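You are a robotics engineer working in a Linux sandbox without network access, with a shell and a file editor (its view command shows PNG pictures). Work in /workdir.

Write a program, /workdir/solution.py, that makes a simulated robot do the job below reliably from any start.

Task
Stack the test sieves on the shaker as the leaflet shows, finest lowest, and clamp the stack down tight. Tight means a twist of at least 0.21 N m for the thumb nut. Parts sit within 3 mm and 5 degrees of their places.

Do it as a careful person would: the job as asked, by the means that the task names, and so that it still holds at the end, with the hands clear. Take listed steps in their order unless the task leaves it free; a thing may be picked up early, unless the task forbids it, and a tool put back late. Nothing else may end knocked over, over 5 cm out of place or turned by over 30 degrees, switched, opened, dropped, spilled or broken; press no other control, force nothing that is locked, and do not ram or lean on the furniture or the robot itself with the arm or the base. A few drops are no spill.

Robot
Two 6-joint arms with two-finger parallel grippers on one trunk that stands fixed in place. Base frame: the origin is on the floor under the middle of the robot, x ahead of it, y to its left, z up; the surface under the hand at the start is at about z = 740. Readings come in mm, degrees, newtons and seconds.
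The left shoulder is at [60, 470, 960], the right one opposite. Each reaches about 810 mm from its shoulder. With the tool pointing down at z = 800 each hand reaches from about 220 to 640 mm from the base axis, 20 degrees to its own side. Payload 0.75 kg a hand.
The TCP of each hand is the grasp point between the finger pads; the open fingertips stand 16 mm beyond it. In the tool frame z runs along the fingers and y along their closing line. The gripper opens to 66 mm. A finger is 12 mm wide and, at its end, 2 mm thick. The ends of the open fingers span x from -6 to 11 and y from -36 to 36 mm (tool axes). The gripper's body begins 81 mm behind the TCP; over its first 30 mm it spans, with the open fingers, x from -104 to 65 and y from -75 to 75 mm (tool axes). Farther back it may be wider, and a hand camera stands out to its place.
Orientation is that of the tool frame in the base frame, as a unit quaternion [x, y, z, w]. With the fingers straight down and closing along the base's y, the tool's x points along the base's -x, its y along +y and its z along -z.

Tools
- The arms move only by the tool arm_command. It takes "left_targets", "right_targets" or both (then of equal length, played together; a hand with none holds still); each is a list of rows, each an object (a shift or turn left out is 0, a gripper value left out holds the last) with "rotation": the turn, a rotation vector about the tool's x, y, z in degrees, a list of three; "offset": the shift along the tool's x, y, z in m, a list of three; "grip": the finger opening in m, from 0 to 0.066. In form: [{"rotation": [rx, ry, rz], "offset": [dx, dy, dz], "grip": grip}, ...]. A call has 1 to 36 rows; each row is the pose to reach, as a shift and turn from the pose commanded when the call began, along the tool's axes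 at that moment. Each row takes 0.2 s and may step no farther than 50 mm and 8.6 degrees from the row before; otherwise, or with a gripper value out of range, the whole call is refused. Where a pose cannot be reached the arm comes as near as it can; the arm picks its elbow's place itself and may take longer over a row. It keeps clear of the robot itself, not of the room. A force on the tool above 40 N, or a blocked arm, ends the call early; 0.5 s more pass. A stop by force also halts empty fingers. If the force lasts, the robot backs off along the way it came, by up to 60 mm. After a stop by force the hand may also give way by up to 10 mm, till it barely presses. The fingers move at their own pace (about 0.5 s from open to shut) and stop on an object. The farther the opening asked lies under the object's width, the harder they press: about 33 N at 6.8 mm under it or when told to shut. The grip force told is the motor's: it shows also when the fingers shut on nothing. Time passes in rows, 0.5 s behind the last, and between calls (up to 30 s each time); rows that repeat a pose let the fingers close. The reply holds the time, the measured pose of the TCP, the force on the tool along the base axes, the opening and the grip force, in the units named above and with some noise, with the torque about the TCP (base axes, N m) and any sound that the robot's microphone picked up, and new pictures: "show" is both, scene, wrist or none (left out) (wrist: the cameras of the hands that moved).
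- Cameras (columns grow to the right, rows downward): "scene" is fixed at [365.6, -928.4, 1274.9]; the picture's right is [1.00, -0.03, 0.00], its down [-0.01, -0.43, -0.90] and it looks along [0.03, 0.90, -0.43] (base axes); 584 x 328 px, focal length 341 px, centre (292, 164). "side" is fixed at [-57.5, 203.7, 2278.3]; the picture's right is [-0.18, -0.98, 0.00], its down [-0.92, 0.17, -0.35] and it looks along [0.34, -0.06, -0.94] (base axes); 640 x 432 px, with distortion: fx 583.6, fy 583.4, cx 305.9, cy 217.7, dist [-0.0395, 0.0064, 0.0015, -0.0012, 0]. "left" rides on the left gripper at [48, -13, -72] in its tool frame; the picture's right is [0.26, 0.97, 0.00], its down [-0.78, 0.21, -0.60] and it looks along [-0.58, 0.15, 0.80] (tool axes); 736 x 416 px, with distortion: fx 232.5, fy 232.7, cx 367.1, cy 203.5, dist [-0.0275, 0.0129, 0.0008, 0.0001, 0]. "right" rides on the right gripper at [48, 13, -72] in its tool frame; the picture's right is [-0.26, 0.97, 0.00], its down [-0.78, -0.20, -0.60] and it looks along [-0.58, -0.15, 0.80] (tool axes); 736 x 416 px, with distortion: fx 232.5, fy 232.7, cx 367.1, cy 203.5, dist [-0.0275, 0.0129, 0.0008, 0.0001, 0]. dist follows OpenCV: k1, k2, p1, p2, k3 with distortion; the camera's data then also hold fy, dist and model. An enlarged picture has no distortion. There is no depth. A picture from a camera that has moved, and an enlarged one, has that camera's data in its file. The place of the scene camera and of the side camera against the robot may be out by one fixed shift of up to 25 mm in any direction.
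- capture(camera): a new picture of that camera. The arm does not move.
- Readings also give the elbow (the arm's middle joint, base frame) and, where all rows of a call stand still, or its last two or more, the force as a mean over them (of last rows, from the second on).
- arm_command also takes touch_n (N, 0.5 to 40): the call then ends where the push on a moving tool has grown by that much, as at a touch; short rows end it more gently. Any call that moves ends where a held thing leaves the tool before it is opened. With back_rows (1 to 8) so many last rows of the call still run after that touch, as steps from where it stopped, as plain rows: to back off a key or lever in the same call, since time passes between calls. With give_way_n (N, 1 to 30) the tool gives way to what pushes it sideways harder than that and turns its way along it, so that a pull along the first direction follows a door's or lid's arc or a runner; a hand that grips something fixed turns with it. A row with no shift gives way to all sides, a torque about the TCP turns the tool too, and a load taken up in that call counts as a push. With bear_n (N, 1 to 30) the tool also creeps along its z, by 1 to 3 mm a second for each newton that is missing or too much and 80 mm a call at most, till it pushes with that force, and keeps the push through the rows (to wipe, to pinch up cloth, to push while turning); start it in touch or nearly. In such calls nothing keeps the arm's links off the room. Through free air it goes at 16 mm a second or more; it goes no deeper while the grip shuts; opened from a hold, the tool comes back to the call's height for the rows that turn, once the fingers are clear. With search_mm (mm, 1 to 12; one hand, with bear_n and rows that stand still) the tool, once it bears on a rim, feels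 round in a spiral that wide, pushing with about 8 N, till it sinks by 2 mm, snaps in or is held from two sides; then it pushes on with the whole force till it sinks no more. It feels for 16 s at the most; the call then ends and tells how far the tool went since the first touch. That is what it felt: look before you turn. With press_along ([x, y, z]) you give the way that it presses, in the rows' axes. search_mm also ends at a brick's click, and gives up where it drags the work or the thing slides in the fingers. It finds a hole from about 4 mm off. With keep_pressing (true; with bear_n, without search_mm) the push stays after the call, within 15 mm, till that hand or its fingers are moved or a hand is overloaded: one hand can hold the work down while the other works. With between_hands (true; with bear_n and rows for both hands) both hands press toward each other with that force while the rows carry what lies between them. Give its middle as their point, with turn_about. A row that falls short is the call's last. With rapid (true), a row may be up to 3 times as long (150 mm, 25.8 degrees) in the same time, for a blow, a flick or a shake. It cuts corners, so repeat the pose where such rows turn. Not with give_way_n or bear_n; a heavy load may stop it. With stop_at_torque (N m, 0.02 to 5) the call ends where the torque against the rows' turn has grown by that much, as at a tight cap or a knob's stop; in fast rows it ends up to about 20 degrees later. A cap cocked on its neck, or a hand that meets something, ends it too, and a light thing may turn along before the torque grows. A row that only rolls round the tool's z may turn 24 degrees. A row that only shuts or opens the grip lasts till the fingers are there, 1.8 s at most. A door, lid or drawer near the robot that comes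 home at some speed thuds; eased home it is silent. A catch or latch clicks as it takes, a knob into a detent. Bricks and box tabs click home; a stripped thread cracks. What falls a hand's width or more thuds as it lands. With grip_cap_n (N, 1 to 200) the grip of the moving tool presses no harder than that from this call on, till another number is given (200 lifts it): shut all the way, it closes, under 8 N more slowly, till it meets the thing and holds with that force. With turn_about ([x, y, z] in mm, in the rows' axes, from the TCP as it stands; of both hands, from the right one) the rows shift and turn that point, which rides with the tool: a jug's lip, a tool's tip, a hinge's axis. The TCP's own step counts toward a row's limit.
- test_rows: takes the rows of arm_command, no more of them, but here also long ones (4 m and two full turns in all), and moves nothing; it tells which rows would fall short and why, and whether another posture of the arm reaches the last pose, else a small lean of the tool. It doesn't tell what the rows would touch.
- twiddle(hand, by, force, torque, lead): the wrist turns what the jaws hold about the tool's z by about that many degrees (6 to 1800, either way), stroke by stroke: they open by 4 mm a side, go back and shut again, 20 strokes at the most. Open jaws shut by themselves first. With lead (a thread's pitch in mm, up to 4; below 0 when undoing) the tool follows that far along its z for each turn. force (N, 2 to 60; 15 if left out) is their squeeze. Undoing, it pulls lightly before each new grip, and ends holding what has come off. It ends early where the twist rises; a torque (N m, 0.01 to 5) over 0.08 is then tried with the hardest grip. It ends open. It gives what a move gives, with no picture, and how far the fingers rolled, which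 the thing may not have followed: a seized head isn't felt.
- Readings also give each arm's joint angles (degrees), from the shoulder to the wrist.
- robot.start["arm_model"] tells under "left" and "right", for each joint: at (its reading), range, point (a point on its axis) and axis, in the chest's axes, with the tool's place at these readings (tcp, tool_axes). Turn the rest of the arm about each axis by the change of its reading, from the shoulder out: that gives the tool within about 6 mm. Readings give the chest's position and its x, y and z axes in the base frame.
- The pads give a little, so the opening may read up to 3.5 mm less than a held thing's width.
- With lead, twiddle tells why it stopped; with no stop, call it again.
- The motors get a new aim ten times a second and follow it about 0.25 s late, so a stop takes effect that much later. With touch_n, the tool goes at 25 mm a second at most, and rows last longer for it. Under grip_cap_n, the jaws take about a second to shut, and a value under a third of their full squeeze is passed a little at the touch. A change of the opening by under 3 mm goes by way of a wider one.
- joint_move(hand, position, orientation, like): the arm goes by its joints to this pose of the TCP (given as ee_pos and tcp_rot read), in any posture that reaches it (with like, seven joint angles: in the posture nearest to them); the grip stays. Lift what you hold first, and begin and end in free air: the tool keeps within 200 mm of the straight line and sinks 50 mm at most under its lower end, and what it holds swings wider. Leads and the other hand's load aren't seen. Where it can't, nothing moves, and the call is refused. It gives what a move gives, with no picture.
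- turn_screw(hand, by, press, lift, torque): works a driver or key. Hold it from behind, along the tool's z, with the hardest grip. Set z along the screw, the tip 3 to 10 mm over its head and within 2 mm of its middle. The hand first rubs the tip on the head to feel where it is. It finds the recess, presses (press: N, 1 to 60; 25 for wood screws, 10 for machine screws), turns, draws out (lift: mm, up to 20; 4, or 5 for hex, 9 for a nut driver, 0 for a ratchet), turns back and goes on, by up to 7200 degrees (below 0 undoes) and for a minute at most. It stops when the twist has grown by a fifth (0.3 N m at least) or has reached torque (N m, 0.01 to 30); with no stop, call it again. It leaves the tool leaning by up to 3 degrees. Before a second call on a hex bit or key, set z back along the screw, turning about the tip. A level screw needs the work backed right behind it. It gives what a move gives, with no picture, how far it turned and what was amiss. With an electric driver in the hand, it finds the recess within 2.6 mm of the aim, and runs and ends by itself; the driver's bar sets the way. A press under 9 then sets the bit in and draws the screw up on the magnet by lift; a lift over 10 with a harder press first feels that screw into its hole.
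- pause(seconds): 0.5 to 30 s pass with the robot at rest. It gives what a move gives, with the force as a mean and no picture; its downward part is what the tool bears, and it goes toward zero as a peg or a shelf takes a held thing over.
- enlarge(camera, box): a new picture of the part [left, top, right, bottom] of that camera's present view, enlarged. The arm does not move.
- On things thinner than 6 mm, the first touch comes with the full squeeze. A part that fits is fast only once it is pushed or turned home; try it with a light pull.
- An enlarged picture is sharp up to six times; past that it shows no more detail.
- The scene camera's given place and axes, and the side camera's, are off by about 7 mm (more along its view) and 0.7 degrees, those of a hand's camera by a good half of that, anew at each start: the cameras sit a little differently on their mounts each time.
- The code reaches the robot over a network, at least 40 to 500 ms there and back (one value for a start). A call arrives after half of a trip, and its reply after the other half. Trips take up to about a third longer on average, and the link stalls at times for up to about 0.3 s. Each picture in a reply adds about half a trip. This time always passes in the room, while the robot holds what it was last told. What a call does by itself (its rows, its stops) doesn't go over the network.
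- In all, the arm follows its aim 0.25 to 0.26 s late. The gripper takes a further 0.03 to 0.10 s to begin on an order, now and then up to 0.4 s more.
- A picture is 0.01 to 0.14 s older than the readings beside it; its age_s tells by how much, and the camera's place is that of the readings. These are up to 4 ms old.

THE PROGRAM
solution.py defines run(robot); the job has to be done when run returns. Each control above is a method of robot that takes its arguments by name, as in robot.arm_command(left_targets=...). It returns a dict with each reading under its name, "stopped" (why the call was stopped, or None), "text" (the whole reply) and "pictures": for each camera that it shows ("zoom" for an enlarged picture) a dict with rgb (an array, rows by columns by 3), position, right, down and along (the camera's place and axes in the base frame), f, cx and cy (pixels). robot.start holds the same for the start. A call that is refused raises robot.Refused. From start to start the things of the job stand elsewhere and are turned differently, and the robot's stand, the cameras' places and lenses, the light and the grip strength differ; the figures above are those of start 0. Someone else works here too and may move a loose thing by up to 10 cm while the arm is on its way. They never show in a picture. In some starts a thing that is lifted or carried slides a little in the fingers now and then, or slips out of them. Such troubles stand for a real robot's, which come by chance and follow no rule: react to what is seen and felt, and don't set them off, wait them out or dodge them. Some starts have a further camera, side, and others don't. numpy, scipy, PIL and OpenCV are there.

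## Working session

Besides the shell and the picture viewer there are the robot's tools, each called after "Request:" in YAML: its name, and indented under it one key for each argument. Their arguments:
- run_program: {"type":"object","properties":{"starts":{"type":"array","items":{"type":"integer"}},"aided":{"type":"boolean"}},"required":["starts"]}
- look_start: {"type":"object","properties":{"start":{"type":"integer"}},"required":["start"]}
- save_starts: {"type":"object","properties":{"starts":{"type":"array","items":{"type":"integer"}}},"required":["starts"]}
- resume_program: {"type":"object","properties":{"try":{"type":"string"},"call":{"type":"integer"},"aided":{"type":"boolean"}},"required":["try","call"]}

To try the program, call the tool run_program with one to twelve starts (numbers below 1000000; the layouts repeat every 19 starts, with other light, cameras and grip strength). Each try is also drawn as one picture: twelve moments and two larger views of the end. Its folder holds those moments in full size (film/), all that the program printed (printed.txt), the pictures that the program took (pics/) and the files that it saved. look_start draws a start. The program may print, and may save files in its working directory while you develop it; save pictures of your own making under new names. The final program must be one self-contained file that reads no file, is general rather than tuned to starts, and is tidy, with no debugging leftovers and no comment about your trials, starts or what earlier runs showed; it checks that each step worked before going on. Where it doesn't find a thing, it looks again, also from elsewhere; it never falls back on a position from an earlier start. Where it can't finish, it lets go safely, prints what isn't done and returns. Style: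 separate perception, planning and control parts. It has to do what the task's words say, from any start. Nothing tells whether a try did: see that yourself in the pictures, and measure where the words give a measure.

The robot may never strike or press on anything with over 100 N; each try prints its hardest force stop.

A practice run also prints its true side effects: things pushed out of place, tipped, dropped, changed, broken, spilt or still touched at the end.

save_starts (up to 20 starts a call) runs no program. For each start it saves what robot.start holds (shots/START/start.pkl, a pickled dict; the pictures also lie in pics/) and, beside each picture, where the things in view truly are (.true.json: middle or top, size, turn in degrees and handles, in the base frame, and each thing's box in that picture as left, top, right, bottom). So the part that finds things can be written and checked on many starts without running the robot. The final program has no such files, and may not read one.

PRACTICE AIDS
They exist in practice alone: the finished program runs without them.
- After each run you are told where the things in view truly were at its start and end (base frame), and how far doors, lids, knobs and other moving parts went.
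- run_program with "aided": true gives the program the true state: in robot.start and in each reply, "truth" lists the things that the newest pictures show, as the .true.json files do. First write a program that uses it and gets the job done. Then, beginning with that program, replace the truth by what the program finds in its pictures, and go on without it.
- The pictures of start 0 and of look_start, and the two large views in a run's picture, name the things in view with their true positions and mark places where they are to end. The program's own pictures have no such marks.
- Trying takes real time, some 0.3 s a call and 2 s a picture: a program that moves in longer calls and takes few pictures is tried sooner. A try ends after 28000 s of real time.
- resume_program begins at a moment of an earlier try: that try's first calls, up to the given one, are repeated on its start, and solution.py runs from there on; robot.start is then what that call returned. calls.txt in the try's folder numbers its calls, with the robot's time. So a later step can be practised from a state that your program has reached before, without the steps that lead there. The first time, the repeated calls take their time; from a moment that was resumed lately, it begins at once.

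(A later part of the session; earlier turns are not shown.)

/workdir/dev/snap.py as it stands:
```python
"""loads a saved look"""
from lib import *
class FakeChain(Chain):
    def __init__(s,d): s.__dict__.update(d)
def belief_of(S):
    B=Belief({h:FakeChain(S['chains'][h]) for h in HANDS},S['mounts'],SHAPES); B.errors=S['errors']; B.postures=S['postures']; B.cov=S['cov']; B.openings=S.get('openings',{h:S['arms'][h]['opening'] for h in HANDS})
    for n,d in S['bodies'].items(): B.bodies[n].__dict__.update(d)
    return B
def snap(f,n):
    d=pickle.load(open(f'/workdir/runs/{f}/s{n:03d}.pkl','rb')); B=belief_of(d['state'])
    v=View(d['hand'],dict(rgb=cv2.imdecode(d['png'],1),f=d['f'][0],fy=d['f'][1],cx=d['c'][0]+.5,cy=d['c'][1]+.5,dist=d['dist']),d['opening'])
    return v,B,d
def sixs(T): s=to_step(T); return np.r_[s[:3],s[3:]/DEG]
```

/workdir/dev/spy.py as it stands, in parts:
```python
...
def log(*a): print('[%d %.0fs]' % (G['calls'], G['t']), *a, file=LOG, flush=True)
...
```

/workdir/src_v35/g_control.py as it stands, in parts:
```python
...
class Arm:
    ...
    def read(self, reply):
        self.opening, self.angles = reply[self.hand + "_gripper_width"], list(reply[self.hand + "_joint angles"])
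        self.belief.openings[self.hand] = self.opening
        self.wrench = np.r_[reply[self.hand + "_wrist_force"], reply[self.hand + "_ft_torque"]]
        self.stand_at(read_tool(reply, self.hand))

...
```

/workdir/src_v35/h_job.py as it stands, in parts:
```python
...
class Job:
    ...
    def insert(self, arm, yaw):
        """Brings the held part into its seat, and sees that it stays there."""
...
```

Request:
run_program:
  starts: [0,6,11,17]
  aided: true

```text
start 0: the program ran to its end; ended at 67 s after 42 calls; force stops 0; side effects: none; picture: runs/037_start0/film.png
truly, at the start (base frame, mm): catch pan middle [408.0, 396.0, 752.0], turned 129.0 degrees; test sieve middle [492.0, -106.0, 752.0], turned -23.0 degrees; test sieve middle [334.0, 263.0, 752.0], turned -137.0 degrees; test sieve middle [561.0, -237.0, 752.0], turned 145.0 degrees; test sieve middle [585.0, 254.0, 752.0], turned -15.0 degrees; test sieve middle [380.0, -232.0, 752.0], turned 4.0 degrees; test sieve middle [461.0, 272.0, 752.0], turned -30.0 degrees; test sieve middle [341.0, 77.0, 752.0], turned -62.0 degrees; sieve cover middle [550.0, 438.0, 753.0], turned 21.0 degrees; clamp yoke middle [444.0, -385.0, 747.0], turned 144.0 degrees; thumb nut middle [621.0, 72.0, 749.0], turned -150.0 degrees; thumb nut middle [302.0, -266.0, 749.0], turned -118.0 degrees
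truly, at the end (base frame, mm): catch pan middle [408.0, 396.0, 752.0], turned 129.0 degrees; test sieve middle [492.0, -106.0, 752.0], turned -23.0 degrees; test sieve middle [334.0, 263.0, 752.0], turned -137.0 degrees; test sieve middle [561.0, -237.0, 752.0], turned 145.0 degrees; test sieve middle [585.0, 254.0, 752.0], turned -15.0 degrees; test sieve middle [380.0, -232.0, 752.0], turned 4.0 degrees; test sieve middle [461.0, 272.0, 752.0], turned -30.0 degrees; test sieve middle [341.0, 77.0, 752.0], turned -62.0 degrees; sieve cover middle [550.0, 438.0, 753.0], turned 21.0 degrees; clamp yoke middle [444.0, -385.0, 747.0], turned 144.0 degrees; thumb nut middle [621.0, 72.0, 749.0], turned -150.0 degrees; thumb nut middle [302.0, -266.0, 749.0], turned -118.0 degrees

start 6: the program ran to its end; ended at 89 s after 42 calls; force stops 0; side effects: none; picture: runs/037_start6/film.png
truly, at the start (base frame, mm): catch pan middle [578.0, 234.0, 752.0], turned -61.0 degrees; test sieve middle [412.0, -146.0, 752.0], turned -138.0 degrees; test sieve middle [447.0, 265.0, 752.0], turned -170.0 degrees; test sieve middle [584.0, -241.0, 752.0], turned -5.0 degrees; test sieve middle [332.0, 69.0, 752.0], turned -71.0 degrees; test sieve middle [374.0, -273.0, 752.0], turned -97.0 degrees; test sieve middle [340.0, 268.0, 752.0], turned -178.0 degrees; test sieve middle [629.0, -107.0, 752.0], turned 138.0 degrees; sieve cover middle [556.0, 516.0, 753.0], turned 57.0 degrees; clamp yoke middle [496.0, -358.0, 747.0], turned -4.0 degrees; thumb nut middle [602.0, 30.0, 749.0], turned -158.0 degrees; thumb nut middle [291.0, -52.0, 749.0], turned -120.0 degrees
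truly, at the end (base frame, mm): catch pan middle [578.0, 234.0, 752.0], turned -61.0 degrees; test sieve middle [412.0, -146.0, 752.0], turned -138.0 degrees; test sieve middle [447.0, 265.0, 752.0], turned -170.0 degrees; test sieve middle [584.0, -241.0, 752.0], turned -5.0 degrees; test sieve middle [332.0, 69.0, 752.0], turned -71.0 degrees; test sieve middle [374.0, -273.0, 752.0], turned -97.0 degrees; test sieve middle [340.0, 268.0, 752.0], turned -178.0 degrees; test sieve middle [629.0, -107.0, 752.0], turned 138.0 degrees; sieve cover middle [556.0, 516.0, 753.0], turned 57.0 degrees; clamp yoke middle [505.0, -360.0, 747.0], turned -4.0 degrees; thumb nut middle [602.0, 30.0, 749.0], turned -158.0 degrees; thumb nut middle [291.0, -52.0, 749.0], turned -120.0 degrees

start 11: the program ran to its end; ended at 85 s after 42 calls; force stops 0; side effects: none; picture: runs/037_start11/film.png
truly, at the start (base frame, mm): catch pan middle [442.0, 242.0, 752.0], turned 120.0 degrees; test sieve middle [335.0, 20.0, 752.0], turned 120.0 degrees; test sieve middle [316.0, 144.0, 752.0], turned -70.0 degrees; test sieve middle [591.0, -203.0, 752.0], turned -89.0 degrees; test sieve middle [567.0, 234.0, 752.0], turned -133.0 degrees; test sieve middle [471.0, -447.0, 752.0], turned 137.0 degrees; test sieve middle [336.0, 383.0, 752.0], turned 161.0 degrees; test sieve middle [338.0, -166.0, 752.0], turned 126.0 degrees; sieve cover middle [462.0, 436.0, 753.0], turned 137.0 degrees; clamp yoke middle [412.0, -351.0, 747.0], turned 7.0 degrees; thumb nut middle [644.0, 54.0, 749.0], turned -15.0 degrees; thumb nut middle [545.0, -115.0, 749.0], turned 131.0 degrees
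truly, at the end (base frame, mm): catch pan middle [442.0, 242.0, 752.0], turned 120.0 degrees; test sieve middle [335.0, 20.0, 752.0], turned 120.0 degrees; test sieve middle [316.0, 144.0, 752.0], turned -70.0 degrees; test sieve middle [591.0, -203.0, 752.0], turned -89.0 degrees; test sieve middle [567.0, 234.0, 752.0], turned -133.0 degrees; test sieve middle [471.0, -447.0, 752.0], turned 137.0 degrees; test sieve middle [336.0, 383.0, 752.0], turned 161.0 degrees; test sieve middle [338.0, -166.0, 752.0], turned 126.0 degrees; sieve cover middle [462.0, 436.0, 753.0], turned 137.0 degrees; clamp yoke middle [412.0, -349.0, 747.0], turned 7.0 degrees; thumb nut middle [644.0, 54.0, 749.0], turned -15.0 degrees; thumb nut middle [545.0, -115.0, 749.0], turned 131.0 degrees

start 17: the program ran to its end; ended at 76 s after 44 calls; force stops 0; side effects: none; picture: runs/037_start17/film.png
truly, at the start (base frame, mm): catch pan middle [628.0, 411.0, 752.0], turned 117.0 degrees; test sieve middle [462.0, -100.0, 752.0], turned 54.0 degrees; test sieve middle [432.0, 264.0, 752.0], turned 132.0 degrees; test sieve middle [616.0, -191.0, 752.0], turned 90.0 degrees; test sieve middle [586.0, 294.0, 752.0], turned 159.0 degrees; test sieve middle [447.0, -246.0, 752.0], turned -62.0 degrees; test sieve middle [485.0, 427.0, 752.0], turned 9.0 degrees; test sieve middle [667.0, -60.0, 752.0], turned -151.0 degrees; sieve cover middle [555.0, 577.0, 753.0], turned -109.0 degrees; clamp yoke middle [573.0, -353.0, 747.0], turned -171.0 degrees; thumb nut middle [429.0, 165.0, 749.0], turned 20.0 degrees; thumb nut middle [666.0, 78.0, 749.0], turned -79.0 degrees
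truly, at the end (base frame, mm): catch pan middle [628.0, 411.0, 752.0], turned 117.0 degrees; test sieve middle [462.0, -100.0, 752.0], turned 54.0 degrees; test sieve middle [432.0, 264.0, 752.0], turned 132.0 degrees; test sieve middle [616.0, -191.0, 752.0], turned 90.0 degrees; test sieve middle [586.0, 294.0, 752.0], turned 159.0 degrees; test sieve middle [447.0, -246.0, 752.0], turned -62.0 degrees; test sieve middle [485.0, 427.0, 752.0], turned 9.0 degrees; test sieve middle [667.0, -60.0, 752.0], turned -151.0 degrees; sieve cover middle [555.0, 577.0, 753.0], turned -109.0 degrees; clamp yoke middle [574.0, -352.0, 747.0], turned -171.0 degrees; thumb nut middle [429.0, 165.0, 749.0], turned 20.0 degrees; thumb nut middle [666.0, 78.0, 749.0], turned -79.0 degrees
```

```bash
cd /workdir && for s in 0 6 11 17; do echo == $s; sed -n '/ grip /,$p' runs/037_start$s/log.txt | grep -v look | cut -c1-260; done
```

```text
== 0
[23 39s] grip 5 23.9 6.1
[25 41s]     track yoke OK sup 1.00 sh 0.65 sc 0.84 [ 0.05 -1.16  1.37  0.66 -3.18  0.34]
[25 41s] HELD lift [ 0.61 -0.88  1.7  -0.82 20.94  0.07] axis [ 0.75 -0.55 -0.36] tip [ 510.77 -433.33  740.17] 23.9 6.5 [([438.0, -384.0, 782.0], 22)]
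[27 44s]     track yoke OK sup 0.93 sh 0.69 sc 0.81 [-0.25 -0.04  9.35 -0.3  -7.09 -0.08]
[27 44s] HELD lift [-1.51 -0.02  0.47  0.26 64.94 -0.16] axis [ 0.33 -0.25 -0.91] tip [ 443.79 -383.    716.88] 23.9 7.0 [([423.0, -372.0, 816.0], 49)]
[29 47s]     track yoke OK sup 1.00 sh 0.65 sc 0.92 [ 1.07  0.03  7.98 -0.34 -5.01 -0.02]
[29 47s] HELD lift [-2.74 -0.01  0.28  0.25 55.02 -0.13] axis [ 0.45 -0.34 -0.82] tip [ 465.48 -396.86  794.66] 23.9 6.8 [([407.0, -360.0, 869.0], 68)]
[31 49s]     track yoke OK sup 1.00 sh 0.64 sc 0.92 [ 1.03  0.03  7.96 -0.37 -4.99 -0.03]
[31 49s] HELD firm [-2.73 -0.01  0.24  0.27 55.05 -0.14] axis [ 0.46 -0.34 -0.82] tip [ 467.31 -396.35  796.19] 23.3 32.2 [([408.0, -360.0, 870.0], 68)]
[33 51s]     track yoke OK sup 1.00 sh 0.64 sc 0.91 [ 1.26  0.01  7.83 -0.29 -4.92 -0.03]
[33 51s] HELD lean 20 [-2.75 -0.01  0.4   0.21 55.12 -0.1 ] axis [ 0.65 -0.48 -0.59] tip [ 497.84 -421.27  831.07] 23.3 31.9 [([423.0, -373.0, 878.0], 49)]
[35 54s]     track yoke OK sup 1.00 sh 0.64 sc 0.92 [ 1.83  0.06  7.64 -0.08 -4.83  0.03]
[35 54s] HELD lean 40 [-2.85 -0.    0.77  0.04 55.21 -0.  ] axis [ 0.77 -0.57 -0.28] tip [ 519.14 -435.31  880.56] 23.3 31.6 [([436.0, -382.0, 896.0], 29)]
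[37 57s]     track yoke OK sup 1.00 sh 0.64 sc 0.91 [ 0.87  0.05  7.81 -0.47 -4.87 -0.03]
[37 57s] HELD lean 0 [-2.65 -0.02  0.13  0.34 55.15 -0.19] axis [ 0.46 -0.34 -0.82] tip [ 467.16 -396.87  795.68] 23.3 32.3 [([407.0, -360.0, 869.0], 69)]
[40 63s]     track yoke OK sup 0.97 sh 0.64 sc 0.72 [-0.46 -1.45 -4.39  0.34  0.91 -0.11]
[40 63s] HELD down [ 2.09 -0.75  2.13 -0.44 25.02  0.39] axis [ 0.81 -0.59 -0.01] tip [ 522.5  -438.05  738.17] 23.5 32.2 [([444.0, -385.0, 747.0], 0)]
[42 67s] END cpu 20
== 6
[23 51s] grip 3 24.1 4.4
[25 53s]     track yoke OK sup 1.00 sh 0.63 sc 0.82 [  1.14  -1.22 -13.9    0.7    9.03   0.16]
[25 53s] HELD lift [ 0.23 -0.81  2.29 -0.77 21.12  0.03] axis [ 0.93 -0.06 -0.36] tip [ 578.97 -362.03  740.3 ] 23.7 3.5 [([493.0, -358.0, 781.0], 21)]
[27 57s]     track yoke OK sup 1.00 sh 0.60 sc 0.77 [  1.63  -0.26 -15.86   0.37   9.99   0.56]
[27 57s] HELD lift [ 1.52 -0.41  2.98 -0.55 46.   -0.35] axis [ 0.69 -0.04 -0.72] tip [ 536.61 -357.78  741.65] 24.0 3.9 [([475.0, -357.0, 814.0], 47)]
[29 61s]     track yoke OK sup 0.96 sh 0.65 sc 0.89 [ 0.85  0.02 -3.29 -0.33  6.63 -0.06]
[29 61s] HELD lift [-3.57  0.01 -2.71  0.24 54.59 -0.11] axis [ 0.58 -0.04 -0.81] tip [ 523.27 -357.72  798.31] 24.0 3.4 [([436.0, -354.0, 858.0], 82)]
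[31 64s]     track yoke OK sup 0.96 sh 0.65 sc 0.89 [-0.82  0.16 10.96 -0.28 -5.35  0.06]
[31 64s] HELD firm [-3.99 -0.02 -2.03  0.24 54.68 -0.13] axis [ 0.58 -0.03 -0.81] tip [ 524.5  -356.63  798.53] 23.7 20.5 [([436.0, -353.0, 859.0], 82)]
[33 67s]     track yoke OK sup 0.94 sh 0.65 sc 0.83 [-0.83  0.14 10.99 -0.17 -5.35  0.06]
[33 67s] HELD lean 20 [-4.02 -0.01 -2.05  0.16 54.68 -0.09] axis [ 0.82 -0.06 -0.57] tip [ 562.03 -362.01  835.92] 23.7 19.5 [([459.0, -357.0, 863.0], 63)]
[35 71s]     track yoke OK sup 0.97 sh 1.00 sc 0.79 [  3.05  -0.57  12.19  -1.55 -13.19   0.23]
[35 71s] HELD lean 40 [ 4.03 -0.85  5.26  1.07 82.79 -1.08] axis [ 0.73 -0.05 -0.68] tip [ 545.06 -361.3   807.16] 23.7 19.6 [([481.0, -358.0, 876.0], 43)]
[37 76s]     track yoke OK sup 0.96 sh 0.65 sc 0.89 [-0.81  0.14 10.74 -0.14 -5.2   0.06]
[37 76s] HELD lean 0 [-3.94 -0.01 -2.02  0.15 54.82 -0.08] axis [ 0.58 -0.04 -0.81] tip [ 524.28 -358.36  797.68] 23.7 20.1 [([435.0, -355.0, 858.0], 83)]
[40 83s]     track yoke OK sup 0.96 sh 0.67 sc 0.77 [ 1.75  0.13 -5.54  0.01  2.55 -0.35]
[40 83s] HELD down [-0.15  0.42  2.35  0.14 26.63  0.17] axis [ 1.   -0.07 -0.02] tip [ 593.82 -364.06  740.34] 23.7 20.0 [([505.0, -360.0, 747.0], 0)]
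[42 88s] END cpu 22
== 11
[23 49s] grip 8 23.9 9.3
[25 51s]     track yoke OK sup 1.00 sh 0.38 sc 0.81 [-0.18 -0.68 -0.97  0.05 -1.96  0.14]
[25 51s] HELD lift [ 1.29 -0.42  2.14 -0.29 21.57 -0.34] axis [ 0.92  0.09 -0.37] tip [ 493.34 -349.    737.84] 24.0 9.3 [([405.0, -353.0, 781.0], 21)]
[27 55s]     track yoke OK sup 1.00 sh 0.39 sc 0.82 [  0.23   0.83 -17.35   0.12  11.85   1.23]
[27 55s] HELD lift [ 1.89 -0.39  2.71 -0.63 47.64 -1.13] axis [ 0.67  0.08 -0.74] tip [ 448.23 -350.24  739.05] 24.0 9.4 [([386.0, -354.0, 816.0], 48)]
[29 58s]     track yoke OK sup 0.99 sh 0.45 sc 0.83 [  0.34   0.22 -13.78   2.94   9.39   0.75]
[29 58s] HELD lift [ 1.97 -0.38  2.   -1.9  57.41  0.15] axis [ 0.53  0.06 -0.84] tip [ 426.77 -354.9   788.55] 23.9 9.7 [([379.0, -356.0, 874.0], 58)]
[31 62s]     track yoke OK sup 0.99 sh 0.45 sc 0.85 [  0.34   0.17 -13.73   2.81   9.37   0.71]
[31 62s] HELD firm [ 1.95 -0.4   2.   -1.86 57.39  0.16] axis [ 0.53  0.06 -0.85] tip [ 426.57 -354.38  790.38] 23.5 31.9 [([379.0, -356.0, 876.0], 58)]
[33 65s]     track yoke OK sup 1.00 sh 0.44 sc 0.88 [-1.23  0.22  0.36  2.41 -2.62  0.95]
[33 65s] HELD lean 20 [ 2.62 -0.29  0.81 -1.63 57.46  0.1 ] axis [ 0.78  0.09 -0.62] tip [ 466.87 -349.3   823.03] 23.5 31.5 [([395.0, -353.0, 887.0], 38)]
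[35 68s]     track yoke OK sup 0.96 sh 0.45 sc 0.85 [ 2.51 -0.04 -3.21  0.08 -1.   -0.04]
[35 68s] HELD lean 40 [ 2.92 -0.    3.36 -0.08 59.03  0.05] axis [ 0.94  0.09 -0.34] tip [ 494.98 -350.45  863.72] 23.5 32.0 [([407.0, -353.0, 907.0], 18)]
[37 72s]     track yoke OK sup 1.00 sh 0.44 sc 0.87 [-1.02  0.15  0.27  2.56 -2.6   0.88]
[37 72s] HELD lean 0 [ 2.63 -0.27  0.96 -1.65 57.48  0.17] axis [ 0.53  0.07 -0.85] tip [ 425.06 -350.54  791.29] 23.5 31.8 [([378.0, -353.0, 876.0], 58)]
[40 80s]     track yoke OK sup 1.00 sh 0.35 sc 0.82 [-0.7   0.23 -3.62  0.3   0.42  0.49]
[40 80s] HELD down [ 1.98 -0.14  2.12 -0.35 24.21 -0.52] axis [0.99 0.11 0.01] tip [ 507.5  -342.77  742.43] 23.5 31.7 [([412.0, -349.0, 748.0], 1)]
[42 85s] END cpu 20
== 17
[25 45s] grip 200 23.5 33.0
[27 47s]     track yoke OK sup 0.93 sh 0.34 sc 0.78 [-0.65  0.5   0.14 -0.52 -1.84  0.06]
[27 47s] HELD lift [ 0.43  0.29  1.82  0.3  -1.77 -0.09] axis [0.99 0.16 0.02] tip [ 669.78 -337.52  798.56] 23.5 32.5 [([570.0, -353.0, 804.0], 0)]
[29 50s]     track yoke OK sup 0.95 sh 0.35 sc 0.77 [-0.68  0.56  0.29 -0.61 -1.87  0.11]
[29 50s] HELD lift [ 0.45  0.29  1.74  0.35 -1.79 -0.12] axis [0.99 0.16 0.02] tip [ 670.63 -337.52  859.6 ] 23.5 33.2 [([571.0, -353.0, 865.0], 0)]
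[31 53s]     track yoke OK sup 0.93 sh 0.35 sc 0.77 [-0.7   0.6   0.38 -0.62 -1.89  0.15]
[31 53s] HELD lift [ 0.46  0.28  1.69  0.35 -1.8  -0.15] axis [0.99 0.15 0.02] tip [ 672.21 -337.31  924.99] 23.5 33.3 [([573.0, -353.0, 930.0], 0)]
[33 55s]     track yoke OK sup 0.95 sh 0.35 sc 0.78 [-0.7   0.57  0.32 -0.63 -1.8   0.16]
[33 55s] HELD firm [ 0.48  0.25  1.64  0.35 -1.72 -0.16] axis [0.99 0.15 0.02] tip [ 672.35 -337.26  925.74] 23.5 33.0 [([573.0, -353.0, 931.0], 0)]
[35 58s]     track yoke OK sup 1.00 sh 0.34 sc 0.77 [-0.27 -0.76 -2.51 -0.29  0.42 -0.79]
[35 58s] HELD lean 20 [0.36 0.18 1.66 0.1  0.1  0.59] axis [0.94 0.13 0.33] tip [ 664.88 -340.33  974.34] 23.5 32.6 [([567.0, -353.0, 951.0], 20)]
[37 61s]     track yoke OK sup 1.00 sh 0.34 sc 0.81 [-1.01  0.78  1.67 -0.19 -1.98  0.13]
[37 61s] HELD lean 40 [ 0.64  0.38  0.93  0.26 -1.74 -0.05] axis [0.75 0.12 0.65] tip [ 636.85 -343.27 1027.39] 23.5 33.4 [([557.0, -356.0, 968.0], 39)]
[39 64s]     track yoke OK sup 0.91 sh 0.35 sc 0.76 [-0.78  0.61  0.42 -0.52 -1.88  0.27]
[39 64s] HELD lean 0 [ 0.55  0.2   1.62  0.3  -1.8  -0.26] axis [0.99 0.15 0.02] tip [ 670.82 -335.83  925.54] 23.5 33.0 [([572.0, -351.0, 930.0], 0)]
[42 71s]     track yoke OK sup 1.00 sh 0.34 sc 0.85 [ 0.11  0.27 -6.01  0.2   3.88  0.12]
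[42 71s] HELD down [ 0.49  0.14  1.27 -0.13 15.73 -0.18] axis [0.98 0.14 0.17] tip [ 673.81 -338.48  770.38] 23.4 33.1 [([574.0, -353.0, 761.0], 9)]
[44 76s] END cpu 21
```

```bash
cd /workdir && grep -B2 "HELD firm" runs/037_start{0,6,11}/log.txt | grep look; python - <<'E'
import sys; sys.path.insert(0,'/workdir/dev')
from snap import *
import re
ims=[]
for s in (0,6,11):
    f='037_start%d'%s; L=open(f'/workdir/runs/{f}/log.txt').read().splitlines(); i=[k for k,l in enumerate(L) if 'HELD firm' in l][0]
    n=int([l for l in L[:i] if 'look' in l][-1].split('look')[1].split()[0])
    v,B,d=snap(f,n); a=((v.rgb[:,:,::-1]/255.)**.7*255).astype(np.uint8); b=cv2.imread(f'/workdir/runs/{f}/o{n:03d}.jpg')
    ims.append(np.hstack([a,b]))
cv2.imwrite('/workdir/tmp/a.png',np.vstack(ims))
E
```

```text
runs/037_start0/log.txt-[31 49s]   look 12 right None
runs/037_start6/log.txt-[31 64s]   look 12 right None
runs/037_start11/log.txt-[31 62s]   look 12 right None
```

View /workdir/tmp/a.png

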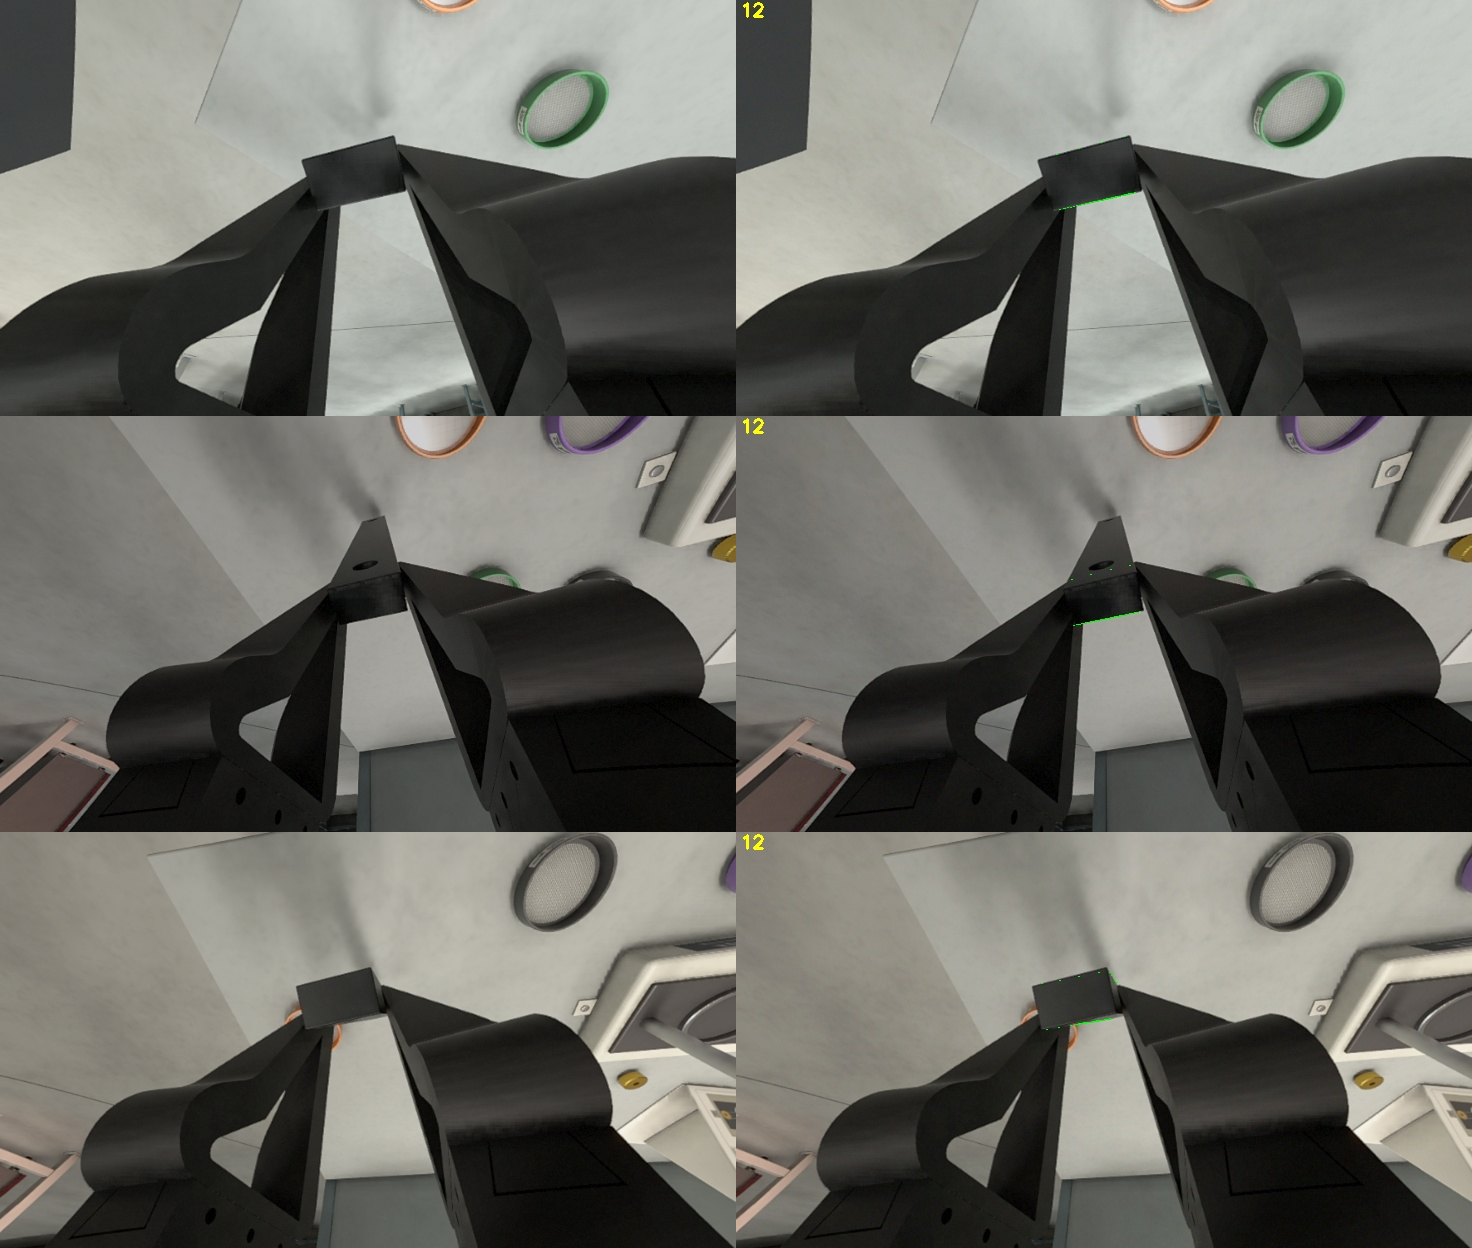

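```bash
cd /workdir && grep -H -m3 -E "not where it was" runs/03[0-5]_*/log.txt | cut -c1-130 | head -60; grep -H -E "not in the hand|left the tool" runs/03[0-3]_*/log.txt | cut -c1-170 | head -30
```

```text
runs/033_start15/log.txt:[302 447s] TROUBLE Trouble('the black is not where it was')
runs/033_start16/log.txt:[158 229s] TROUBLE Trouble('the blue is not where it was')
runs/033_start5/log.txt:[20 39s] TROUBLE Trouble('the pan is not where it was')
runs/033_start7/log.txt:[120 192s] TROUBLE Trouble('the yellow is not where it was')
runs/035_start11/log.txt:[22 59s] TROUBLE Trouble('the yellow is not where it was')
```

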